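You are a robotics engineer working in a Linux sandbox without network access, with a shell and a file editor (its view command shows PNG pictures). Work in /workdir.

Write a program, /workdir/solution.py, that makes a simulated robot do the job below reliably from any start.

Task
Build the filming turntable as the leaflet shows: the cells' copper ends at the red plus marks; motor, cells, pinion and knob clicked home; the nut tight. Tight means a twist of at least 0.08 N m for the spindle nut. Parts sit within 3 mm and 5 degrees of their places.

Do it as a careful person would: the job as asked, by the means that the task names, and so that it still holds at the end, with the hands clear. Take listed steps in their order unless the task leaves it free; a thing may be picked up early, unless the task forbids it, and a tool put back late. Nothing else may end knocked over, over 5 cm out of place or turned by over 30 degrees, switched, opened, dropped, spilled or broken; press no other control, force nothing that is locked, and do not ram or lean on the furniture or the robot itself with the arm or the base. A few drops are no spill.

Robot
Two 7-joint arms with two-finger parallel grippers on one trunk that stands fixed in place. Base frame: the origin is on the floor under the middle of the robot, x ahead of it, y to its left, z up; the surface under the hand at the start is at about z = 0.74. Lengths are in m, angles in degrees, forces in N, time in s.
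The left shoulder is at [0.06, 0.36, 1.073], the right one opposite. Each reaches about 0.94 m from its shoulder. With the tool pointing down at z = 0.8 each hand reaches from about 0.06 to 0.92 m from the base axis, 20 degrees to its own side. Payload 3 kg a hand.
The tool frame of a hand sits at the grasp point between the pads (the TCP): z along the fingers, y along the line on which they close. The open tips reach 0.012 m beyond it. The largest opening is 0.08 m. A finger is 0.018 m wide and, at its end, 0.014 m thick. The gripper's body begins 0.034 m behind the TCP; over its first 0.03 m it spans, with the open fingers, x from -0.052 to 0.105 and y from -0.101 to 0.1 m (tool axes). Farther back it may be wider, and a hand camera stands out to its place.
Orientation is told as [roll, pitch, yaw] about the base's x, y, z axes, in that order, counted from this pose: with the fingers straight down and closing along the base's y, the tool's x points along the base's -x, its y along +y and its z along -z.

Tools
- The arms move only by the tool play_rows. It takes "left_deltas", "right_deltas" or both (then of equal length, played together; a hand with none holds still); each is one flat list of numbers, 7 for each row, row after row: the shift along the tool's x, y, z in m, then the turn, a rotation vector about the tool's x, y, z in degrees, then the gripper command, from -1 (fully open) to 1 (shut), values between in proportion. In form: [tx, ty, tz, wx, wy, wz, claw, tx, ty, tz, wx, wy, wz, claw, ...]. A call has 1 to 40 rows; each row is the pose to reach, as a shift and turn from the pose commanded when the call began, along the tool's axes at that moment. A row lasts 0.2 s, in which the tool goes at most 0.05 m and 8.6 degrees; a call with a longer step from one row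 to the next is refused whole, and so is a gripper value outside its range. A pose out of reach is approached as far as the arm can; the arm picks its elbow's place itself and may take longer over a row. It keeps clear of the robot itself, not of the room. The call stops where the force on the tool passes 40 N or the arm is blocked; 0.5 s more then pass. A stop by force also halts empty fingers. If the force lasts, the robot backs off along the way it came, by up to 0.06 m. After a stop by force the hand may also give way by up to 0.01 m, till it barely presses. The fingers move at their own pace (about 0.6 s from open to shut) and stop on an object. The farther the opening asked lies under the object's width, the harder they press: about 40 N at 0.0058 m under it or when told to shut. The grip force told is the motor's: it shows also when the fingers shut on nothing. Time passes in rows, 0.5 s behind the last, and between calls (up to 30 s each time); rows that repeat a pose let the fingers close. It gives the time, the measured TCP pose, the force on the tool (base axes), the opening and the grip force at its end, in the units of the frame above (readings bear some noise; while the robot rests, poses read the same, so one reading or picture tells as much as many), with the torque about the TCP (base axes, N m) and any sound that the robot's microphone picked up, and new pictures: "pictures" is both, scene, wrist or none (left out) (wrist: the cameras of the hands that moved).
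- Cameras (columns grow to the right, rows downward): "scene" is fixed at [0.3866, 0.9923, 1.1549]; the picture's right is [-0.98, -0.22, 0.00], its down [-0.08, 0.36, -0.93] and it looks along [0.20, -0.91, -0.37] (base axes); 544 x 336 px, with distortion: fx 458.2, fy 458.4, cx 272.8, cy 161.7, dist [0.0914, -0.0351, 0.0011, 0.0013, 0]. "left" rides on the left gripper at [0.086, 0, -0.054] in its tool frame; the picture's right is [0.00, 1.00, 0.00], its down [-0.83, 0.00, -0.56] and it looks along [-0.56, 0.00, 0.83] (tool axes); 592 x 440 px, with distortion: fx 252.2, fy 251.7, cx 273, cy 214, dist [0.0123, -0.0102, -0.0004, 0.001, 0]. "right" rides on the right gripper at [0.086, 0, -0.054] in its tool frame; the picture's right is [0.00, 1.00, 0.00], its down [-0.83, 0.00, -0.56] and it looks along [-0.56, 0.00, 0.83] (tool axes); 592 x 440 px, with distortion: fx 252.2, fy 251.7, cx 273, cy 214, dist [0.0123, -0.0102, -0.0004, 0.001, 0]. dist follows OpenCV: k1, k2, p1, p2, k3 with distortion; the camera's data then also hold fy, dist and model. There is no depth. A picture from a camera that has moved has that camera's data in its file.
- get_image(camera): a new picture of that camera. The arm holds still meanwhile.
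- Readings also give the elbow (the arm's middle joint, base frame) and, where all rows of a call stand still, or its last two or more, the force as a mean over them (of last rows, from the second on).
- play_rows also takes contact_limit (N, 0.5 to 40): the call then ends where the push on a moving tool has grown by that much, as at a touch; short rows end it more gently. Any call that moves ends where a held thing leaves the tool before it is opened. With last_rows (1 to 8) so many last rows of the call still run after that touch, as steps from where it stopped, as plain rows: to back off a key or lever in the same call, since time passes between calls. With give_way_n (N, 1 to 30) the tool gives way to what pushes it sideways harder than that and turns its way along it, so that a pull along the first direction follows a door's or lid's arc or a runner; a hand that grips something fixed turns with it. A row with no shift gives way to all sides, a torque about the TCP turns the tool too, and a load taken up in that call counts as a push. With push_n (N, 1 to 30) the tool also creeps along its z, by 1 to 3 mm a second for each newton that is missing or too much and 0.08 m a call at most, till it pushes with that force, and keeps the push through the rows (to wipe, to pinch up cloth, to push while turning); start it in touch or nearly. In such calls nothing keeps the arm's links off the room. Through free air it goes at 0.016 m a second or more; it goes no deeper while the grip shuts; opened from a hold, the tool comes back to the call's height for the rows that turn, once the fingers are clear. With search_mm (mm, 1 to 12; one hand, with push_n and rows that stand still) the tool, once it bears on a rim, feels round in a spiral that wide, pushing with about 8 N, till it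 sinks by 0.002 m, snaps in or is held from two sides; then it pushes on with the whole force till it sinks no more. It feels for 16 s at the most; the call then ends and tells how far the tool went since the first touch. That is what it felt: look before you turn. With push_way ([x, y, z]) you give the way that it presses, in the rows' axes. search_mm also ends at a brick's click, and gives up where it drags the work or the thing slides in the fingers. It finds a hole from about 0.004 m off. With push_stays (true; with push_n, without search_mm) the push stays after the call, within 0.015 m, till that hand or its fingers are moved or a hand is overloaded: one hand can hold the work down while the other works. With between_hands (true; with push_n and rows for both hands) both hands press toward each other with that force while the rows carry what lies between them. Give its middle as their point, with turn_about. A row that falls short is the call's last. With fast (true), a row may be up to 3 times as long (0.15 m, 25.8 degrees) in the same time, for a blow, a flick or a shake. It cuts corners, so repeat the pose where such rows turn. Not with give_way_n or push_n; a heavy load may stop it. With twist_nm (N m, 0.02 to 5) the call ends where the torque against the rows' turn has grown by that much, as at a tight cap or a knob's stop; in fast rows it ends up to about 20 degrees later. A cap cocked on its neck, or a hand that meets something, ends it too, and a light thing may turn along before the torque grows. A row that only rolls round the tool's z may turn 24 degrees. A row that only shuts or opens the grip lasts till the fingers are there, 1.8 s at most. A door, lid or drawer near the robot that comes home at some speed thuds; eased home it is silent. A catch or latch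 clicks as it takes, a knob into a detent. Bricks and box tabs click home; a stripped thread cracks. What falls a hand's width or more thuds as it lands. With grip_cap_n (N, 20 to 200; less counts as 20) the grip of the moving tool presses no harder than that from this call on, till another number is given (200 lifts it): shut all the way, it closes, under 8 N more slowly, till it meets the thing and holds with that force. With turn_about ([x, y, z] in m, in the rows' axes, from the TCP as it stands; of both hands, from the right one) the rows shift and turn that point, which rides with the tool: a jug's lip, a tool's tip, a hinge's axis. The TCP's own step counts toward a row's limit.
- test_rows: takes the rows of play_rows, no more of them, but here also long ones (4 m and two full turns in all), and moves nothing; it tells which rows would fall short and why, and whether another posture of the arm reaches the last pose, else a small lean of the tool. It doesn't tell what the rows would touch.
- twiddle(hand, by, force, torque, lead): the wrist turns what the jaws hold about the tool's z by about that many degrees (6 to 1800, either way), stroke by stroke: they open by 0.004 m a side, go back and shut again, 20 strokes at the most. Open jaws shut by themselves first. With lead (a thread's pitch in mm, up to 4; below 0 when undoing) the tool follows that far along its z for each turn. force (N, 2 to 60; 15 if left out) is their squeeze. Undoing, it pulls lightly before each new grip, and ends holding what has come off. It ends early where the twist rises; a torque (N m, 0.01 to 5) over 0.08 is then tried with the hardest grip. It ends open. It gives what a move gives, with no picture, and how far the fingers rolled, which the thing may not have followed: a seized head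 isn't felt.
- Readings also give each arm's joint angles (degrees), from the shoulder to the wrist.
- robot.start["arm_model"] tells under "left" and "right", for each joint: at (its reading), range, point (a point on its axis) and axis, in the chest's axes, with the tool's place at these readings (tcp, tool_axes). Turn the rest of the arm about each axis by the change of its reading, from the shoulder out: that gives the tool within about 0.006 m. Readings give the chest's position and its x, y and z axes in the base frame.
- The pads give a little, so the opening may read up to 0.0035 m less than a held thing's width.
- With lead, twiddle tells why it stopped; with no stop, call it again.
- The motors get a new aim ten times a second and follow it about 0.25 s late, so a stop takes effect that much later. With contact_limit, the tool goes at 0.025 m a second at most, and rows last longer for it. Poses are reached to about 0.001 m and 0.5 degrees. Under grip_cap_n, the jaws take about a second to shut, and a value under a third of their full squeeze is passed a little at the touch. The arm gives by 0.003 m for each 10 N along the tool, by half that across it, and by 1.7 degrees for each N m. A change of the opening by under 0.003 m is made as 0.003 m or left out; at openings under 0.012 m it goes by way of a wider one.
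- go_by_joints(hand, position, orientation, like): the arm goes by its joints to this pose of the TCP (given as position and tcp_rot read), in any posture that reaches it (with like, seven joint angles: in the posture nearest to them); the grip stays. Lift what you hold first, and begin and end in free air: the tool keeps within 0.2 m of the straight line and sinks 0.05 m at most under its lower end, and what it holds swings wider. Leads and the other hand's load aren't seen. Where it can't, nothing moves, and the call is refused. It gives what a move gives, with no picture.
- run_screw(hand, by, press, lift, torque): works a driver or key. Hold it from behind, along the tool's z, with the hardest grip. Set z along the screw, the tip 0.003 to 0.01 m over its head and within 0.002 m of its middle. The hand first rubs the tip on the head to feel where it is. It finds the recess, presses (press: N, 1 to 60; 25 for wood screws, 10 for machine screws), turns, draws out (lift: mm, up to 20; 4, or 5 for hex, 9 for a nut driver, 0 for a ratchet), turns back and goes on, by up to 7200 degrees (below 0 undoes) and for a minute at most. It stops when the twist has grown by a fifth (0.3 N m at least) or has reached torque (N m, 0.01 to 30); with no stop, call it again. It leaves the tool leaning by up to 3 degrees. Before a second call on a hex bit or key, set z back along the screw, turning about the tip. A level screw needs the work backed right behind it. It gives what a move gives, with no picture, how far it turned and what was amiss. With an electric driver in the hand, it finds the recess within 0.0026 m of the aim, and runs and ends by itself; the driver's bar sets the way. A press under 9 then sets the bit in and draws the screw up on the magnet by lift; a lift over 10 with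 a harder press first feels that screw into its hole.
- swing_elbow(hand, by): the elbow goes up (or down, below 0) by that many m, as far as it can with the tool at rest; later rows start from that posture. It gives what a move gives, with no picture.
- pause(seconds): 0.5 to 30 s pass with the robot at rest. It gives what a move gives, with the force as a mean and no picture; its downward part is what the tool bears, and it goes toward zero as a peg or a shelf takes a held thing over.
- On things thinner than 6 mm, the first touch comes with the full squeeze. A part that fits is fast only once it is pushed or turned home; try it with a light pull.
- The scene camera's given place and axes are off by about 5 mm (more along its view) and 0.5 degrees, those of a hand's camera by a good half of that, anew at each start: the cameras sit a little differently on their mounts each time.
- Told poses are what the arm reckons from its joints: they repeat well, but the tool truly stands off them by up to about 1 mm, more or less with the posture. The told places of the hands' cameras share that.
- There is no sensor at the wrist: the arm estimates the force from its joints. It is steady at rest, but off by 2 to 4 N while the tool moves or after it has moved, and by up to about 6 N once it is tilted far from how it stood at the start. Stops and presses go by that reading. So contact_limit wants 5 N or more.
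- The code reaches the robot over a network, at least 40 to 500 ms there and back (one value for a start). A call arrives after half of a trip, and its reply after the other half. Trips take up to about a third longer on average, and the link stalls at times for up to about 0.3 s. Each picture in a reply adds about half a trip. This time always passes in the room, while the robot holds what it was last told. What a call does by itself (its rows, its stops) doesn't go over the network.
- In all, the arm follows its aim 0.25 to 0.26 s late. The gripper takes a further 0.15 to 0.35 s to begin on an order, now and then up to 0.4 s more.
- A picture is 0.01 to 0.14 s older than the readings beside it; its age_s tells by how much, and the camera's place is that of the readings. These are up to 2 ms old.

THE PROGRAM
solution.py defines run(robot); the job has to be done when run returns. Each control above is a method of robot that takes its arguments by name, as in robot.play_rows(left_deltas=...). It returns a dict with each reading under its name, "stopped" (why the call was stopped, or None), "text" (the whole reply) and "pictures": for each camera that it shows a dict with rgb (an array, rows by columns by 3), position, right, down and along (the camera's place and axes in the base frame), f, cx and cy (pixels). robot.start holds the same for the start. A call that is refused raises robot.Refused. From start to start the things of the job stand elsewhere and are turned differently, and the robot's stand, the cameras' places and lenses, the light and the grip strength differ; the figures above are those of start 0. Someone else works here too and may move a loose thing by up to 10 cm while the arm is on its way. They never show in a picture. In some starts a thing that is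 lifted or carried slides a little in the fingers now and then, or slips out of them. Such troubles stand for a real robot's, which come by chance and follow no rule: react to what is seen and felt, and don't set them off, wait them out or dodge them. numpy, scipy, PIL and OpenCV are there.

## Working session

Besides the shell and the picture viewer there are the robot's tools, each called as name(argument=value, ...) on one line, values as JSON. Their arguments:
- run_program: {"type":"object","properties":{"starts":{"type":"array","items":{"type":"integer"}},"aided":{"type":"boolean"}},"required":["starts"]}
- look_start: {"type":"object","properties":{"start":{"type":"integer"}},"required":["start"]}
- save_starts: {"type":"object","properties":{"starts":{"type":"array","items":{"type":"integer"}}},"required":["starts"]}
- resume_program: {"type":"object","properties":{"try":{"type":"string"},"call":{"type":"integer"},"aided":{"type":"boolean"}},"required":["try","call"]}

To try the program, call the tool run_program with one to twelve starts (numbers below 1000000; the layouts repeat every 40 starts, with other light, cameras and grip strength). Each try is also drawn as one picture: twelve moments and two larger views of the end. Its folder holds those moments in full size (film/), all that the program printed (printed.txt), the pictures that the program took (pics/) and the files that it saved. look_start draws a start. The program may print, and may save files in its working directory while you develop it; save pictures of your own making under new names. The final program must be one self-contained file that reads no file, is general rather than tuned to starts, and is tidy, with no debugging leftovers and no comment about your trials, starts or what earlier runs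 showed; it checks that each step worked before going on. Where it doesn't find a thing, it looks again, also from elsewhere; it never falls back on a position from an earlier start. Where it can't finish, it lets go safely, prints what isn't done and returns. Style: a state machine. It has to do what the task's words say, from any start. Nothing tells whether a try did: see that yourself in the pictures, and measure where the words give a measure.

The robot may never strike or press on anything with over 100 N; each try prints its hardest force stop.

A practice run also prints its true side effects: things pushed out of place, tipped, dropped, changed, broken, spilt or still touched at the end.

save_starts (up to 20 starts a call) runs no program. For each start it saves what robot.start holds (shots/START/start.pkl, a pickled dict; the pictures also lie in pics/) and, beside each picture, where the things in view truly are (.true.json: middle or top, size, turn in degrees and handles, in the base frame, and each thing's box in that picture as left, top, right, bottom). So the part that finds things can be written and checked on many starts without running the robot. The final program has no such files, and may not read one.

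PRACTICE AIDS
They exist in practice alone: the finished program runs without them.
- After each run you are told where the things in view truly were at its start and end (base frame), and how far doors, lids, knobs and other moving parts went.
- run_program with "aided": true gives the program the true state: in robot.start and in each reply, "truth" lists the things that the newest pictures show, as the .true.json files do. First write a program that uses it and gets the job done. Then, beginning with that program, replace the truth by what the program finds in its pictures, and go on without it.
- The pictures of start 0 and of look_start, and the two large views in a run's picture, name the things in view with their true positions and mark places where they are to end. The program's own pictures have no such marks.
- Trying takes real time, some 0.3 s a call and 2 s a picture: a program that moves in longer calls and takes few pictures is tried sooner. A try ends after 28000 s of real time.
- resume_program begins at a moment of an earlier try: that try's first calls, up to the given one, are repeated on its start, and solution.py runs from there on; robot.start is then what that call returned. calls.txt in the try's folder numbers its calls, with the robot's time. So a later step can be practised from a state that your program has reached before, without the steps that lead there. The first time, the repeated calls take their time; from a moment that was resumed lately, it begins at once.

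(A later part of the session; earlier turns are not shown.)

```bash
cd /workdir; for s in 320 327; do echo == $s; grep -n -i -E "TIGHTEN|twiddle|not tight" runs/049_start$s/trace.txt | cut -c1-260 | tail -20; done; cat dev/log.py
```

```text
== 320
160: 993 c439 TIGHTEN nut 
161:Setback: the nut is not tight
172:1042 c462 TIGHTEN nut 
== 327
160: 946 c446 TIGHTEN nut 
161:Setback: the nut is not tight
172: 990 c467 TIGHTEN nut 


import pickle,time,traceback
np.set_printoptions(precision=1,suppress=True,linewidth=220)
import builtins
_T=open('trace.txt','w')
def print(*a,**k):
    builtins.print(*a,file=_T,flush=True)
    if str(a[0]).startswith(('Setback','Not done','The turn','Traceback','sim ')): builtins.print(*a)
LOG=[]; CALLS=[]; NOW=dict(t=0,b=None,state=None,truth=None,calls=0)
_call=Arm.call
def _logged_call(self,name,**kw):
    try: r=_call(self,name,**kw)
    except self.robot.Refused as e: print('       REFUSED',name,e); raise
    NOW['t']=r['time_s']; NOW['calls']+=1; self.force=np.array(r.get(self.side+'_mean force') or r[self.side+'_ft_force'])
    CALLS.append((self.side,name,kw,r['time_s'],self.tool,r[self.side+'_joint angles'],self.elbow,self.opening,self.stopped,self.force,r[self.side+'_torque'],NOW['state']))
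    if name=='swing_elbow' and not self.stopped: return r
    extra=[l for l in self.text.split('\n') if l.startswith(('heard','fingers rolled')) or 'first touch' in l or 'out of reach' in l]
    special={k:v for k,v in kw.items() if k in('push_n','search_mm','contact_limit','twist_nm','by')}
    if extra or self.stopped or special:
        b=NOW['b']; rise=' rise %.1f'%b.rise() if b.held is not None else ''
        st=(self.stopped or '').split('): ')[-1].split(';')[0].replace('the force on the tool changed by as much as was asked','touch')
        print('      ',special,rise,'F',self.force,'w %.1f'%self.opening,st,*extra)
    return r
Arm.call=_logged_call
def _look(self):
    r=self.robot.get_image(camera=self.side); p=r['pictures'][self.side]; b=NOW['b']; NOW['truth']=r.get('truth'); NOW['calls']+=1
    self.listen(r)
    if 'heard' in r['text']: print('       IMAGE',[l for l in r['text'].split('\n') if l.startswith('heard')])
    q={k:v for k,v in p.items() if k!='rgb'}; q['png']=cv2.imencode('.png',p['rgb'])[1]
    LOG.append(dict(picture=q,side=self.side,tool=self.tool,opening=self.opening,truth=r.get('truth'),state=NOW['state'],step=NOW['step'],t=NOW['t'],
        kind=b.part.kind.name if b.part else None,held=b.held,part=b.part.pose if b.part else None,housing=b.scene.housing if b.scene else None,
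        built=[(s.kind.name,s.pose) for s in b.scene.seats if s.taken] if b.scene else [],place=b.move.place if b.move else None,hold=b.move.hold.pose if b.move else None))
    return View(p,self.lens,self.tool,self.opening)
Arm.look=_look
_follow=follow; _rate=rate
def follow(shape,views,pose,*a,**k):
    s=_follow(shape,views,pose,*a,**k)
    if NOW['state']=='CHECK': NOW['b'].seen=s,pose
    return s
def rate(shape,*a,**k):
    s=_rate(shape,*a,**k); sc=NOW['b'].scene
    if sc and shape is sc.assembly: sc.quality=s.quality
    return s
def _true(name,near):
    c=[t for t in NOW['truth'] or [] if t['name'].endswith(name)]
    if c:
        t=min(c,key=lambda t:np.linalg.norm(1000*np.array(t['centre'])-near)); return 1000*np.array(t['centre']),t
    return None,None
def _report(b,state,nxt):
    p=b.part; s=''
    if state is State.SURVEY and b.scene:
        s='H %s yaw %.1f board %s '%(b.scene.housing[:3,3],heading(b.scene.housing[:3,0]),b.scene.board[:2,3])+' '.join('%s%s'%(q.kind.name[:3],q.pose[:2,3].round().astype(int)) for q in b.scene.loose)
        if NOW['truth'] is not None:
            T=[t for x in LOG[-16:] for t in x['truth']]; NOW['truth']=T
            s+='\n        errors '+' '.join('%s %.0f'%(q.kind.name[:3],np.linalg.norm(_true(q.kind.name,q.pose[:3,3])[0]-q.pose[:3,3])) for q in b.scene.loose if _true(q.kind.name,q.pose[:3,3])[0] is not None)
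    if state is State.SCOUR:
        s=' '.join('%s%s'%(q.kind.name,q.pose[:3,3]) for q in b.scene.loose if q.kind is b.scene.next_kind()); c,t=_true(b.scene.next_kind().name,0)
        if t: s+=' true %s tilt %s'%(c,t['tilt'])
    if state is State.LOCATE:
        s='%s tilt %.0f yaw %.0f'%(p.pose[:3,3],angle_between(p.pose[:3,2],Z),heading(p.pose[:3,2])); c,t=_true(p.kind.name,p.pose[:3,3])
        if t: s+='  err %s true tilt %s yaw %s'%(p.pose[:3,3]-c,t['tilt'],t['yaw'])
    if state is State.DRAG: s='to %s at %s'%(carry(inverse(b.scene.housing),p.pose[:3,3]),carry(inverse(b.scene.housing),b.arm.tool[:3,3]))
    if state is State.PLAN and b.move:
        m=b.move; s='%s cost %.1f lean %.0f/%.0f %s w %.0f in hand %s'%(m.arm.side,m.cost,angle_between(m.grasp[:3,2],-Z),angle_between((m.place@m.hold.pose)[:3,2],-Z),'seat' if m.seat is not None else 'PINCH' if m.gap<2 else 'STAGE',m.hold.width,inverse(m.hold.pose)[:3,3])
    if state in(State.PICK,State.ALIGN) and b.held is not None:
        s='held %s pitch %.1f w %.1f'%(b.held[:3,3],turn_vector(swing(inverse(b.move.hold.pose)[:3,2],b.held[:3,2]))[1],b.arm.opening); c,t=_true(p.kind.name,b.arm.tool[:3,3])
        if t: s+=' true %s'%carry(inverse(LOG[-1]['tool']),c)
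    if state in(State.ALIGN,State.CHECK):
        H=b.scene.housing; s+=' H %s yaw %.1f q %.2f'%(H[:3,3],heading(H[:3,0]),getattr(b.scene,'quality',0)); c,t=_true('housing',H[:3,3])
        if t:
            TH=level_frame(c[0],c[1],748,t['yaw']+90)@frame(X*18); s+=' true %s %s'%(TH[:2,3],t['yaw']+90); c,t=_true(p.kind.name,b.arm.tool[:3,3])
            if t and b.held is not None:
                T=inverse(H)@LOG[-1]['tool']; s+=' REL %s tilt %s'%(T[:3,:3].T@((T@b.held)[:3,3]-carry(inverse(TH),c)),t['tilt'])
    if state is State.CHECK and hasattr(b,'seen'):
        seen,meant=b.seen; s+=' | off %s ang %.1f q %.2f'%(seen.pose[:3,3]-meant[:3,3],angle_between(seen.pose[:3,2],meant[:3,2]),seen.quality); c,t=_true(p.kind.name,meant[:3,3])
        if t: s+=' true off %s tilt %s'%(c-meant[:3,3],t['tilt'])
    if s or state is not State.CHOOSE: print('%4.0f c%d %s %s %s'%(NOW['t'],NOW['calls'],state.name,p.kind.name if p else '',s))
def _wrap(state):
    f=getattr(Builder,state.name.lower())
    def g(self):
        NOW['state']=state.name; NOW['step']=NOW.get('step',0)+1
        try: nxt=f(self)
        except Mishap:
            print('%4.0f c%d %s %s MISHAP at %s elbow %s'%(NOW['t'],NOW['calls'],state.name,self.part.kind.name if self.part else '',self.arm.tool[:3,3],self.arm.elbow)); raise
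        except Exception:
            print(traceback.format_exc()); raise
        try: _report(self,state,nxt)
        except Exception: print(traceback.format_exc())
        if STOP_AFTER and self.scene and any(s.kind.name==STOP_AFTER and s.taken for s in self.scene.seats) and nxt is State.CHOOSE: return State.FINISH
        return nxt
    setattr(Builder,state.name.lower(),g)
STOP_AFTER=None
for _s in State:
    if _s is not State.DONE: _wrap(_s)
def run(robot):
    b=NOW['b']=Builder(robot); t0=time.process_time()
    try: b.run()
    except Exception: print(traceback.format_exc())
    import resource
    print('sim %.0f s, cpu %.0f s, rss %d MB, elbow out %s'%(NOW['t'],time.process_time()-t0,resource.getrusage(0).ru_maxrss/1024,[int(a.wall+20-max(c[6][1]*a.sign for c in CALLS if c[0]==a.side)) for a in b.arms]))
    pickle.dump(dict(views=LOG,calls=CALLS,lens={a.side:(a.lens.error,a.lens.white) for a in b.arms},board=b.scene.board if b.scene else None),open('log.pkl','wb'))
```

```bash
cd /workdir; for s in 320 327; do echo == $s; sed -n 148,185p runs/049_start$s/trace.txt | cut -c1-260; done; echo; grep -n -B14 -A22 "plinth does not sit" runs/049_start324/trace.txt | cut -c1-260
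```

```text
== 320
 818 c429 ALIGN nut held [-0.8  0.   7.1] pitch -0.2 w 25.0 true [-0.9 -0.2  7.2] H [673.7  97.  748.5] yaw 0.5 q 0.51 true [673.  96.] 0.0 REL [-1.3  0.1  0.4] tilt 0
       {'contact_limit': 6}  rise 7.5 F [-1.8  0.4  2.4] w 24.1 touch
 820 c430 INSERT nut 
       {'by': 900.0}  rise 5.5 F [-2.5  1.2 -0.8] w 38.3  fingers rolled: 900.0
       {'contact_limit': 6}  rise 4.1 F [-3.7  0.7 -0.6] w 38.3 
       {'by': 900.0}  rise 2.7 F [-2.5  0.5 -0.6] w 38.3  fingers rolled: 900.0
       {'contact_limit': 6}  rise 1.3 F [-2.   0.3 -0.9] w 38.3 
       {'by': 900.0}  rise 1.2 F [-2.9 -0.1 -1.3] w 38.0 the twist at the wrist rose to the torque asked for fingers rolled: 329.0
       {'contact_limit': 6}  rise 0.1 F [-2.7 -1.   1.9] w 38.0 
 984 c436 SCREW nut 
       {'push_n': 8}  rise 0.2 F [-3.9 -0.6  7.4] w 24.8 
       {'push_n': 8, 'twist_nm': 0.16}  rise 0.3 F [-6.3  1.2  8.9] w 25.2 
 993 c439 TIGHTEN nut 
Setback: the nut is not tight
1001 c445 CHECK nut  H [673.1  97.2 748.5] yaw 0.4 q 0.53 true [673.  96.] 0.0 | off [-0.1 -1.1 -0.4] ang 1.0 q 0.56 true off [-0.2 -1.2 -0.3] tilt 0
1008 c450 LOCATE nut [672.9  96.7 809.2] tilt 0 yaw 0  err [-0.1  0.7  0.2] true tilt 0 yaw 59.0
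1008 c450 PLAN nut left cost 1.7 lean 0/0 seat w 26 in hand [0.  0.  7.5]
       {'contact_limit': 6}  F [-1.4  0.3 -0.5] w 34.4 
1024 c457 PICK nut held [0.  0.  6.9] pitch -0.1 w 25.0 true [-0.1 -0.6  7. ]
       {'by': 900.0}  rise 0.7 F [-3.5 -0.6 -1.1] w 39.4 the twist at the wrist rose to the torque asked for fingers rolled: 2.0
       {'contact_limit': 6}  rise 0.7 F [-3.7 -0.6 -1.1] w 39.4 
1037 c459 SCREW nut 
       {'push_n': 8}  rise 0.6 F [-5.   0.4  7.3] w 24.3 
       {'push_n': 8, 'twist_nm': 0.1}  rise 0.6 F [-3.2  0.2  1.1] w 24.3 the torque grew by the amount asked
1042 c462 TIGHTEN nut 
1050 c468 CHECK nut  H [672.5  98.  748.2] yaw -1.1 q 0.56 true [673.  97.] 0.0 | off [-0.1 -0.4  0.3] ang 0.5 q 0.60 true off [ 0.3 -1.  -0. ] tilt 0
1067 c477 LOCATE plinth [805.  -85.8 764.4] tilt 0 yaw 0  err [1.  0.2 0.4] true tilt 0 yaw -52.0
1067 c477 PLAN plinth right cost 4.4 lean 15/15 seat w 56 in hand [ 2.3  0.  13.7]
       {'contact_limit': 6}  F [ 0.2 -2.2  1.2] w 63.5 
1080 c483 PICK plinth held [ 2.5  0.  13.7] pitch 0.0 w 54.7 true [ 3.2 -0.2 13.8]
1091 c489 ALIGN plinth held [ 2.5  0.  13.7] pitch 0.0 w 54.7 true [ 3.9  0.2 13.6] H [673.9  97.  748.4] yaw 1.4 q 0.47 true [673.  97.] 0.0 REL [-0.7  0.5  0.4] tilt 0
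       {'contact_limit': 6}  rise 0.2 F [-0.3  0.6  0.7] w 54.7 
1096 c490 INSERT plinth 
1096 c490 PRESS plinth 
1103 c496 CHECK plinth  H [673.6  96.9 748.4] yaw 0.1 q 0.45 true [673.  97.] 0.0 | off [ 1.1 -0.3 -0.3] ang 0.2 q 0.75 true off [ 0.5 -0.8 -0.4] tilt 0
1109 c498 FINISH plinth 
The turntable is built.
sim 1109 s, cpu 79 s, rss 361 MB, elbow out [137, 314]
== 327
       {'contact_limit': 6}  rise 10.2 F [-0.6  0.4 -1.7] w 25.2 touch
       {'push_n': 8}  rise 8.1 F [-2.5  0.3  7. ] w 24.8 
 786 c437 INSERT nut 
       {'by': 900.0}  rise 5.7 F [-1.5 -0.1 -0.6] w 39.2  fingers rolled: 900.0
       {'contact_limit': 6}  rise 5.7 F [-1.7 -0.3 -0.7] w 39.2 
       {'by': 900.0}  rise 2.6 F [-1.4  0.5  1.1] w 39.6  fingers rolled: 900.0
       {'contact_limit': 6}  rise 2.6 F [-1.3  0.3  0.9] w 39.6 
       {'by': 900.0}  rise 0.9 F [-1.5  0.7 -0.2] w 38.2 the twist at the wrist rose to the torque asked for fingers rolled: 352.0
       {'contact_limit': 6}  rise 0.9 F [-1.5  0.8 -0.2] w 38.2 
 938 c443 SCREW nut 
       {'push_n': 8}  rise 0.9 F [-1.9 -0.   7.5] w 24.8 
       {'push_n': 8, 'twist_nm': 0.16}  rise 0.3 F [-0.4  1.1 11.2] w 25.2 
 946 c446 TIGHTEN nut 
Setback: the nut is not tight
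 954 c452 CHECK nut  H [621.3  -6.  748.2] yaw 2.2 q 0.55 true [623.  -6.] 0.0 | off [ 1.  -0.2 -0. ] ang 0.4 q 0.65 true off [ 1.9  0.  -0. ] tilt 0
 960 c456 LOCATE nut [622.   -6.1 809.4] tilt 0 yaw 0  err [-1.  -0.1  0.4] true tilt 0 yaw -17.0
 960 c456 PLAN nut right cost 1.7 lean 0/0 seat w 26 in hand [0.  0.  7.5]
       {'contact_limit': 6}  F [-1.8  1.6 -0.3] w 34.2 
 971 c462 PICK nut held [-0.4  0.   7.5] pitch 0.2 w 25.2 true [-1.4  1.   7.7]
       {'by': 900.0}  rise 0.1 F [-3.   1.4 -0.1] w 39.2 the twist at the wrist rose to the torque asked for fingers rolled: 2.0
       {'contact_limit': 6}  rise 0.1 F [-3.   1.3 -0.1] w 39.2 
 984 c464 SCREW nut 
       {'push_n': 8}  rise 0.1 F [-3.9  0.5  7.5] w 24.1 
       {'push_n': 8, 'twist_nm': 0.1}  rise 0.0 F [-1.4  0.1  0.5] w 24.1 the torque grew by the amount asked
 990 c467 TIGHTEN nut 
 996 c473 CHECK nut  H [621.5  -6.5 748.3] yaw 2.0 q 0.53 true [623.  -7.] 0.0 | off [ 1.1  0.3 -0.5] ang 1.1 q 0.63 true off [ 1.7 -0.2 -0.1] tilt 0
1002 c477 LOCATE plinth [ 721.6 -180.6  764. ] tilt 0 yaw 0  err [-0.4  0.4 -0. ] true tilt 0 yaw 22.0
1002 c477 PLAN plinth right cost 0.7 lean 0/0 seat w 56 in hand [ 0.  0. 14.]
       {'contact_limit': 6}  F [-1.8  2.4  0.3] w 64.1 
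1015 c483 PICK plinth held [-0.4  0.  14. ] pitch -0.0 w 54.7 true [-0.7 -0.4 13.9]
1025 c489 ALIGN plinth held [-0.4  0.  14. ] pitch -0.0 w 54.7 true [-1.1 -0.2 13.7] H [621.6  -6.9 748.2] yaw 1.0 q 0.51 true [623.  -7.] 0.0 REL [-0.1 -1.   0.5] tilt 1
       {'contact_limit': 6}  rise -0.1 F [-0.8  0.5  1.8] w 54.7 
1030 c490 INSERT plinth 
1030 c490 PRESS plinth 
1036 c496 CHECK plinth  H [621.6  -6.9 748.3] yaw -0.2 q 0.51 true [623.  -7.] 0.0 | off [ 0.5  0.5 -0.5] ang 0.4 q 0.81 true off [ 1.6  0.1 -0.3] tilt 0
1042 c498 FINISH plinth 
The turntable is built.
sim 1042 s, cpu 86 s, rss 347 MB, elbow out [270, 229]

154-       {'push_n': 8}  rise -0.2 F [-0.9  1.1  7.2] w 24.9 
155-       {'push_n': 8, 'twist_nm': 0.16}  rise -0.4 F [ 0.5  1.2 -0.9] w 24.9 the torque grew by the amount asked
156- 947 c421 TIGHTEN nut 
157- 954 c427 CHECK nut  H [674.3  44.3 748.2] yaw 0.3 q 0.57 true [675.  45.] 0.0 | off [ 0.6 -0.3 -0.4] ang 1.2 q 0.57 true off [ 0.9  0.6 -0. ] tilt 0
158- 964 c432 LOCATE plinth [ 821.5 -157.9  763.7] tilt 0 yaw 0  err [-0.5 -0.9 -0.3] true tilt 0 yaw -20.0
159- 964 c432 PLAN plinth right cost 3.9 lean 15/15 seat w 56 in hand [ 2.3  0.  13.7]
160-       {'contact_limit': 6}  F [-0.7  0.5 -1.2] w 63.9 
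161- 982 c439 PICK plinth held [ 2.   0.  13.5] pitch -0.3 w 55.5 true [ 1.2  1.2 14. ]
162- 993 c445 ALIGN plinth held [ 2.   0.  23.1] pitch -11.2 w 53.7 true [ 1.  -0.2 26.2] H [674.4  44.2 748.2] yaw 0.3 q 0.49 true [675.  45.] 0.0 REL [ 0.1  0.8 -2.9] tilt 15
163-       {'contact_limit': 6}  rise 5.8 F [ 1.2 -0.3 -0.2] w 54.0 touch
164- 998 c446 INSERT plinth 
165-       {'push_n': 8}  rise 2.8 F [-1.6 -1.   6. ] w 54.0 
166-       {'push_n': 8}  rise 2.3 F [-5.3 -1.2  8.8] w 54.0 
167-1004 c448 PRESS plinth 
168:Setback: the plinth does not sit right
169-1013 c454 CHECK plinth  H [674.5  43.9 748.2] yaw 0.1 q 0.52 true [675.  45.] 0.0 | off [ 1.5  0.7 -0.3] ang 0.3 q 0.79 true off [ 1.7  1.9 -0.2] tilt 0
170-1029 c462 LOCATE plinth [677.5  45.8 805.5] tilt 0 yaw 0  err [ 1.5 -0.2 -0.5] true tilt 0 yaw 8.0
171-1029 c462 PLAN plinth left cost 0.9 lean 0/0 seat w 56 in hand [ 0.  0. 14.]
172-       {'contact_limit': 6}  F [-0.5  1.1  1.3] w 63.9 
173-1049 c468 PICK plinth held [ 0.8  0.  13.3] pitch 0.1 w 55.2 true [ 1.8 -0.3 13.1]
174-1060 c474 ALIGN plinth held [ 0.8  0.  13.3] pitch 0.1 w 55.2 true [ 1.2  0.  12.9] H [676.3  45.7 748.2] yaw 0.4 q 0.47 true [675.  45.] 0.0 REL [-0.4 -1.3  0.6] tilt 0
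175-       {'contact_limit': 6}  rise -0.2 F [0.4 0.4 2.9] w 55.2 
176-1066 c475 INSERT plinth 
177-1066 c475 PRESS plinth 
178-1073 c481 CHECK plinth  H [676.3  45.5 748.1] yaw 0.3 q 0.49 true [675.  45.] 0.0 | off [ 0.6  1.1 -0.2] ang 0.6 q 0.76 true off [-0.2  0.7 -0.1] tilt 0
179-1079 c483 FINISH plinth 
180-The turntable is built.
181-sim 1079 s, cpu 87 s, rss 365 MB, elbow out [215, 275]
```

```bash
cd /workdir; cat src/40_arm.py; cat src/20_kit.py
```

```text
# ---------------------------------------------------------------------------------------------
# The arms
# ---------------------------------------------------------------------------------------------

FINGERS_DOWN = np.diag([-1.0, 1.0, -1.0])
FULL_OPENING = 80.0
CAMERA_PLACE = np.array([86.0, 0, -54])
CAMERA_ALONG = np.array([-0.5625, 0, 0.8268])
WRIST_BACK, WRIST_ASIDE = 207.0, 88.0
STRIDE = 40.0               # the length of a row on long ways
TOUCH, GIVE_WAY = 6, 2      # N
CLEAR_HEIGHT = 930.0
PARKED = (400, 360, 1300), (0, -36, 0, 119, 0, 97, 0)       # the tool's place, and the joint angles
READY = (580, 360, 1030), (0, -2, 0, 127, 0, 55, 0)


def hand_rotation(yaw, pitch=0.0):
    """Fingers down; the camera looks toward the yaw, and a positive pitch raises it."""
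    return turn(Z * yaw) @ turn(Y * pitch) @ FINGERS_DOWN


def looking_pose(target, distance, rotation):
    return frame(target - rotation @ (CAMERA_ALONG * distance + CAMERA_PLACE), rotation)


class Mishap(Exception):
    """A move through free air did not get there."""


class Arm:
    """One arm with its hand and camera. It keeps track of the pose that was last commanded."""

    def __init__(self, robot, side):
        self.robot, self.side = robot, side
        self.sign = 1 if side == 'left' else -1
        model = robot.start['arm_model'][side]
        self.shoulder = 1000 * (np.array(robot.start['chest position']) + model['point'][0])
        self.wall = np.inf          # how far out to its side it may meet a wall
        self.lens = Lens()
        self.read(robot.start)
        self.aim, self.aim_readings = self.tool, 1
        self.asked_opening = min(self.opening, FULL_OPENING)
        self.parked, self.failures = False, []
        self.clicks = 0             # heard as parts go home, less the pops of those that come out again

    def read(self, reply):
        angles = reply[self.side + '_tcp_rot']
        rotation = Rotation.from_euler('xyz', angles, degrees=True).as_matrix() @ FINGERS_DOWN
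        self.tool = frame(1000 * np.array(reply[self.side + '_position']), rotation)
        self.opening = 1000 * reply[self.side + '_gripper_width']
        self.shut = self.opening < 1.5
        self.elbow = 1000 * np.array(reply[self.side + '_elbow'])
        self.flipped = abs(reply[self.side + '_joint angles'][4]) > 110
        self.text, self.stopped = reply['text'], reply['stopped']

    def call(self, name, **arguments):
        reply = getattr(self.robot, name)(**arguments)
        self.read(reply)
        self.parked = False
        self.listen(reply)
        return reply

    def listen(self, reply):
        heard = ' '.join(line for line in reply['text'].splitlines() if line.startswith('heard'))
        self.clicks += heard.count('snap') + heard.count('click') - heard.count('pop')

    def forget_aim(self):
        self.aim, self.aim_readings = self.tool, 0

    def twist(self, poses):
        """The wrist's turn from the middle of its travel, and the yaw of that middle."""
        x, z = poses[..., :3, 0], poses[..., :3, 2]
        level = x + (z - Z) * x[..., 2:] / (1 - z[..., 2:])
        middle = heading(poses[..., :3, 3] - self.shoulder) - 45 * self.sign
        return wrap(heading(-level) - middle), middle

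    def effort(self, poses):
        """A cost for each pose: it grows toward the arm's limits, and near poses that went wrong."""
        pointing = poses[:, :3, 2]
        wrists = poses[:, :3, 3] - WRIST_BACK * pointing
        span = wrists - self.shoulder
        along, far = np.sum(span * pointing, axis=1), np.linalg.norm(span[:, :2], axis=1)
        stretch = np.hypot(np.sqrt(np.sum(span * span, axis=1) - along ** 2) - WRIST_ASIDE, along)

        # Roughly the angle from the forearm to the hand. Where it passes 0, the wrist flips or the elbow swings.
        outward = np.degrees(np.arctan2(np.sum((span * pointing)[:, :2], axis=1), -pointing[:, 2] * far))
        bend = 0.08 * far + 0.15 * span[:, 2] - 0.86 * outward - 5
        strain = np.max([(stretch - 560) / 148, (420 - stretch) / 130, (15 - bend) / 30,
                         (self.sign * wrists[:, 1] - self.wall + 200) / 90,
                         (np.abs(self.twist(poses)[0]) - 70) / 80], axis=0).clip(0)
        costs = np.where(strain < 1, 4 * strain ** 3, np.inf)
        for failed in self.failures:
            apart = np.linalg.norm((poses - failed)[:, :3] * (1, 1, 1, 0.01), axis=(1, 2))
            costs += 4 * ramp(apart, 0.9, 0.2)
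        return costs

    def path(self, poses, step, turn_step=8.0):
        """Poses, a row apart, from the aim through the given ones. Each of these lasts two rows."""
        def split(pose):
            return np.r_[pose[:3, 3], turn_vector(swing(-Z, pose[:3, 2])), sum(self.twist(pose))]

        last = split(self.aim)
        for pose in poses:
            change = split(pose) - last
            count = max(np.linalg.norm(change[:3]) / step, (np.linalg.norm(change[3:6]) + abs(change[6])) / turn_step)
            for share in np.linspace(0, 1, int(np.ceil(count)) + 1)[1:]:
                state = last + share * change
                yield frame(state[:3], turn(state[3:6]) @ hand_rotation(state[6]))
            last = last + change
            yield pose

    def play(self, poses, **options):
        """One call of rows. False if it was stopped or fell short."""
        back, rows = inverse(self.aim), []
        for pose in poses:
            relative = back @ pose
            rows += [*relative[:3, 3] / 1000, *turn_vector(relative[:3, :3]),
                     1 - 2 * self.asked_opening / FULL_OPENING]
        self.call('play_rows', **{self.side + '_deltas': [float(v) for v in rows]}, **options)
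        if self.stopped or 'out of reach' in self.text or 'push_n' in options:
            self.forget_aim()
            return not self.stopped and 'out of reach' not in self.text
        self.aim = poses[-1]
        self.steady_aim()
        return True

    def steady_aim(self):
        """Brings the aim toward the mean of the poses read at it."""
        error = self.tool[:3, 3] - self.aim[:3, 3]
        self.aim_readings = self.aim_readings + 1 if np.linalg.norm(error) < 2 else 1
        share = 1 / min(self.aim_readings, 8)
        off = turn(share * turn_vector(self.tool[:3, :3] @ self.aim[:3, :3].T))
        self.aim = frame(self.aim[:3, 3] + share * error, off @ self.aim[:3, :3])

    def raise_elbow(self):
        """The elbow sags sideways as the hand turns; it is brought back before it can meet the room."""
        across = unit(np.cross(Z, self.tool[:3, 3] - WRIST_BACK * self.tool[:3, 2] - self.shoulder))
        if not -100 < self.sign * (self.elbow - self.shoulder) @ across < 40:
            self.call('swing_elbow', hand=self.side, by=0.12)
            self.forget_aim()

    def move(self, *poses, opening=None, step=STRIDE):
        """Goes through the poses in straight lines, in free air."""
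        if opening is not None:
            self.asked_opening = float(np.clip(opening, 0, FULL_OPENING))
        rows = list(self.path(poses, step))
        leans = max(angle_between(row[:3, 2], -Z) for row in rows) > 32
        for batch in np.array_split(rows, np.ceil(len(rows) / (6 if leans else 16))):
            done, why = self.play(batch), self.stopped or 'out of reach'
            done = done or not self.stopped and np.linalg.norm((self.tool - batch[-1])[:3] * (60, 60, 60, 1)) < 8
            if step == STRIDE:
                self.raise_elbow()
            if not done:
                self.failures += [] if 'held thing' in why else [poses[-1]]
                raise Mishap(f'the {self.side} hand did not get there: {why}')

    def feel(self, pose, step):
        """Goes slowly toward the pose, and stops at a touch."""
        rows = list(self.path([pose], step))
        for batch in np.array_split(rows, np.ceil(len(rows) / 40)):
            if not self.play(batch, contact_limit=TOUCH):
                break

    def travel(self, pose, terrain, load=np.empty((0, 3)), opening=None):
        """Goes up as far as the hand and its load need to clear everything, across, and down."""
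        cloud = np.vstack([hand_cloud(0, FULL_OPENING)[::2], load])
        lift = np.clip(20 - terrain.gaps(np.array([self.aim, *self.path([pose], 12)]), cloud)[:, -1].min(), 0, 200)
        corners = [shifted(self.aim, Z * lift), shifted(pose, Z * lift)] if lift else []
        self.move(*corners, pose, opening=opening)

    def come_over(self, pose, terrain, cloud, step=STRIDE):
        """From nearby, goes level till it is above the pose, higher up if something is in the way, and down."""
        above = shifted(pose, Z * max(self.aim[2, 3] - pose[2, 3], 0))
        gaps = terrain.gaps(np.array([self.aim, *self.path([above], 4)]), cloud)[:, 2]
        lift = np.clip(5 - gaps.min(), 0, 100) if np.linalg.norm((above - self.aim)[:2, 3]) > 8 else 0
        corners = [shifted(self.aim, Z * lift)] if lift else []
        self.move(*corners, shifted(above, Z * lift), pose, step=step)

    def set_opening(self, opening):
        self.asked_opening = float(np.clip(opening, 0, FULL_OPENING))
        if not self.play([self.aim] * 4):
            self.play([self.aim] * 4)

    def lift(self, rise, step=15.0):
        """Draws straight up, as far as that goes."""
        top = shifted(self.aim, Z * rise)
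        if rise > 0 and not self.play(list(self.path([top], step))) and self.stopped:
            self.play(list(self.path([top], step)))

    def press(self, force, poses=None, **options):
        """Pushes straight down, through the poses if any are given."""
        self.play(poses or [self.aim] * 8, push_n=force, push_way=[float(v) for v in -self.aim[2, :3]], **options)

    def bear_down(self, force):
        """Pushes straight down and gives way sideways, so that nothing is wedged or shoved."""
        self.press(force, give_way_n=GIVE_WAY)

    def twiddle(self, by, lead, torque):
        """Turns the thing between the fingers, and gives the angle by which they rolled."""
        reply = self.call('twiddle', hand=self.side, by=float(by), lead=lead, torque=torque)
        self.asked_opening = 0 if self.opening < NUT.solids[0].radius * 2 + 2 else self.opening
        self.forget_aim()
        return reply.get('fingers rolled', 0)

    def take_posture(self, place, angles):
        """Goes by the joints, which also puts the elbow right; failing that, in a straight line."""
        self.lift(CLEAR_HEIGHT - self.aim[2, 3], STRIDE)
        place = np.multiply(place, (1, self.sign, 1))
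        try:
            self.call('go_by_joints', hand=self.side, position=(place / 1000).tolist(), orientation=[0, 0, 0],
                      like=list(angles))
            self.forget_aim()
        except self.robot.Refused:
            self.move(frame(place, hand_rotation(0)))
        if self.stopped:
            raise Mishap(f'the {self.side} arm did not get there: {self.stopped}')

    def park(self):
        if not self.parked:
            self.take_posture(*PARKED)
            self.parked = True

    def look(self):
        reply = self.robot.get_image(camera=self.side)
        self.listen(reply)
        return View(reply['pictures'][self.side], self.lens, self.tool, self.opening)


# ---------------------------------------------------------------------------------------------
# The kit and the hand
# ---------------------------------------------------------------------------------------------

def cradle(x, y, floor):
    """Two U-shaped saddles for a cell that lies along y."""
    for dy in (-18, 18):
        ys = (y + dy - 3, y + dy + 3)
        yield Block((x - 7.6, x + 7.6), ys, (floor, floor + 4))
        for sign in (-1, 1):
            yield Block((x + sign * 7.6, x + sign * 10.6), ys, (floor, floor + 11))


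def fork(within, floor, top):
    """Two slotted plates for a roller whose axle lies along y."""
    for sign in (-1, 1):
        ys = (sign * 5.9, sign * 8.9)
        yield Block((-2.5, 2.5), ys, (floor, top - 7), within=within)
        for side in (-1, 1):
            yield Block((side * 2.5, side * 6.6), ys, (floor, top), within=within)


FORKS = [level_frame(0, 0, 0, yaw) @ frame((0, 70, 0)) for yaw in (-120, 120, 0)]
PLUS_MARKS = [(45, -19), (-45, -19)]
POST = (19.3, -39.5)

HOUSING = Shape(
    [Round(90, 2, 34, bore=86), Round(86, 2, 6),
     Round(8, 6, 24), Round(4, 24, 65),
     Round(16.8, 6, 12, bore=14.4, at=(0, -52)),
     Round(5, 6, 24, at=POST), Round(2, 24, 37, at=POST),
     Block((-126, -88), (-21, 21), (0, 21.6)), Round(3, 22, 30, at=(-108, 0))]
    + [s for x in (45, -45) for s in cradle(x, 18, 6)]
    + [Block((x - 5, x + 5), ys, (6, 23)) for x in (45, -45) for ys in ((-10.5, -7), (43, 46.5))]
    + [s for place in FORKS for s in fork(place, 6, 35)]
    + [Block((x - a, x + a), (y - b, y + b), (6, 6.3), 'red')
       for x, y in PLUS_MARKS for a, b in ((4, 0.8), (0.8, 4))],
    spacing=2.5, patch=6)

RIM = Shape(HOUSING.solids[:2], spacing=4, patch=15)

SLAB = Shape([Block((-165, 165), (-400, 400), (TABLE_Z - BOARD_Z, 0), 'board')])
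HOLDERS = Shape(
    [s for x in (-60, -110) for s in cradle(x, 165, 0)]
    + [s for x in (-5, 45, 95) for s in fork(frame((x, 165, 0)), 0, 19)]
    + [Block((-35, 65), (y - 3, y + 3), (0, 7)) for y in (245, 345)]
    + [Round(12, 0, 7, at=(-25, -225)), Round(3.5, 7, 11, at=(-25, -225)),
       Round(6, 0, 7, at=(-100, -215)), Round(1.5, 7, 11, at=(-100, -215)),
       Round(5, 0, 7, at=(-35, -150)), Round(1.5, 7, 11, at=(-35, -150))],
    spacing=2, patch=4)
LEAFLET = Shape([Block((-3, 3), (-235, 235), zs, paint, within=frame((165, 0, -8), turn(Y * 36)))
                 for zs, paint in (((0, 70), 'grey'), ((70, 330), 'many'))])
BENCH_FRONT, BENCH_HALF = -425, 620         # from the board's middle; a wall may stand at either end
WALLS = Shape([Block((-400, 400), (sign * BENCH_HALF, sign * 900), (0, 500)) for sign in (-1, 1)])

MOTOR = Shape([Round(13.7, -13, -5, 'steel'), Round(13.7, -5, 1.5, 'navy'), Round(13.7, 1.5, 3.8, 'steel'),
               Round(4.5, 3.8, 5, 'brass'), Round(2, 5, 13, 'steel')])
CELL = Shape([Round(7.1, -24, 11, 'green'), Round(7.1, 11, 24, 'copper', 'green')])
PINION = Shape([Round(9, -4.5, 4.5, 'brass', bore=2.05, toothed=True)], patch=2)
SMALL_GEAR = Shape([Round(14.3, -6, 0, 'red', bore=2.2, toothed=True), Round(6.3, 0, 6, 'red', bore=2.2)])
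LARGE_GEAR = Shape([Round(30.2, -7, -1, 'blue', bore=4.15, toothed=True), Round(12, -1, 7, 'blue', bore=4.15)],
                   spacing=2, patch=4)
ROLLER = Shape([Round(8, -5, 5, 'orange', bevel=1.2), Round(2, -11, -5, 'steel'), Round(2, 5, 11, 'steel')],
               spacing=1.2, patch=2)
KNOB = Shape([Round(11, -8, 2.5, 'black'), Round(11, 2.5, 7.8, 'black', bevel=1), Round(8, 7.5, 8.3, 'mirror')])
PLATTER = Shape([Round(92, -8, -4, 'black', bore=4.15), Round(85.6, -4, -3.9, 'mirror', bore=83.8),
                 Round(17, -4, 8, 'black', 'steel', bore=4.15)], spacing=4, patch=10)
NUT = Shape([Round(13, -3, 6.5, 'mirror', 'steel', bore=4.05), Round(9.5, -6.5, -3, 'mirror', 'steel', bore=4.05)])
PLINTH = Shape([Round(28, -15, 16), Round(17.5, -15.3, -15)], spacing=2.5, patch=5)


@dataclass(frozen=True, eq=False)
class Kind:
    """A kind of part. Heights along its axis count from its middle, rises from its seat."""
    name: str
    shape: Shape
    paint: str                  # the paint that it is spotted by
    seats: list                 # its places, in the housing's frame
    width: float                # across where it is gripped
    entry: float                # the rise at which it can first touch
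    mouth: float                # below this rise it has found its way in
    levels: tuple = (0,)        # heights at which it may be gripped, the best first
    makeshift: tuple = ()       # further heights, and skews of the hand, for shifting it out of a tight spot
    floor: float = -99          # the fingertips stay above this height
    slant: float = 35           # how far the hand may lean while seating it
    release: float = 2.5        # how far each pad goes back to let go of it
    clicks: bool = False
    lies: bool = False          # its axis is level, at rest and in its seat
    reversible: bool = False    # its two ends are alike
    blinds: bool = False        # it fills the camera's view when held
    lead: float = 0             # the pitch of its thread
    leeway: float = 2.5         # how far off its seat it may seem to be
    sure: float = 0.17          # the quality of a close sighting that can be trusted


LEAFLET_ORDER = [
    Kind('motor', MOTOR, 'steel', [frame((0, -52, 19))], width=27.4, entry=7, mouth=5,
         floor=-4.5, release=4.2, clicks=True, sure=0.28),
    Kind('cell', CELL, 'green', [axis_frame((x, 18, 17), -Y) for x, _ in PLUS_MARKS], width=14.2,
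         entry=13, mouth=7, levels=(0, -3, 3, -6, 6), makeshift=((11, 0), (15, 0), (19, 0), (0, 90)),
         clicks=True, lies=True),
    Kind('pinion', PINION, 'brass', [frame((0, -52, 28.5))], width=17.4, entry=8, mouth=4,
         floor=-4.5, clicks=True, reversible=True),
    Kind('small gear', SMALL_GEAR, 'red', [frame((*POST, 30))], width=12.6, entry=14, mouth=9,
         levels=(3.2,), makeshift=((-3, 0),), floor=0.8),
    Kind('large gear', LARGE_GEAR, 'blue', [frame((0, 0, 31))], width=23.4, entry=42, mouth=36,
         levels=(3.5,), makeshift=((-4, 0),), floor=0),
    Kind('roller', ROLLER, 'orange', [place @ axis_frame((0, 0, 30), Y) for place in FORKS], width=15.8,
         entry=13, mouth=4, makeshift=((0, 15), (0, 30), (0, 45), (0, 60), (0, 75), (0, 90)),
         lies=True, reversible=True),
    Kind('knob', KNOB, 'black', [frame((-108, 0, 30))], width=22, entry=9, mouth=5, levels=(2,),
         clicks=True, sure=0.22),
    Kind('platter', PLATTER, 'black', [frame((0, 0, 46.7))], width=34, entry=27.5, mouth=22.5,
         levels=(3,), floor=-2.5, blinds=True),
    Kind('nut', NUT, 'steel', [frame((0, 0, 60.8))], width=26, entry=12, mouth=9, levels=(1,),
         floor=-4.5, slant=3, lead=1.25, sure=0.35),
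    Kind('plinth', PLINTH, 'grey', [frame((0, 0, 58))], width=56, entry=26, mouth=15, levels=(9,),
         leeway=1.6, sure=0.53),
]
LOOK_ALIKES = [kind for kind in LEAFLET_ORDER if kind.shape in (MOTOR, KNOB, NUT)]

FINGER_TIP, PAD_GIVE = 12.0, 1.0
HAND_BODY = Shape([Block((-20, 20), (-101, 101), (-60, -34)), Block((-30, 30), (-103, 103), (-110, -60)),
                   Block((-53, -30), (-18, 18), (-85, -45)), Block((73, 111), (-16, 16), (-84, -46)),
                   Round(55, -250, -110)], spacing=5, patch=5)
FINGER = Shape([Block((-9, 9), (0, 14.5), (-7, FINGER_TIP)), Block((-9.5, 9.5), (8, 20), (-15, -7)),
                Block((-10.5, 10.5), (10, 26.5), (-34, -15))], spacing=3, patch=3.5)


def fingers(opening):
    return [solid for yaw in (0, 180) for solid in FINGER.at(level_frame(0, 0, 0, yaw) @ frame(Y * opening / 2))]


@lru_cache(maxsize=None)
def hand_cloud(narrow, wide):
    """Points, in the tool's frame, on all that the hand sweeps between two openings."""
    def underside(shape):
        return np.vstack([shape.creases[0], shape.faces[0][shape.faces[1][:, 2] > 0]])

    tips = underside(Shape(fingers(wide), FINGER.spacing, FINGER.patch))
    pads = underside(Shape(fingers(narrow + 6), FINGER.spacing, FINGER.patch))
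    swept = np.vstack([tips, pads[np.abs(pads[:, 1]) < wide / 2 + 10]])
    return np.vstack([underside(HAND_BODY) + Z * 2, swept[np.abs(swept[:, 1]) > narrow / 2 + 2.9]])
```

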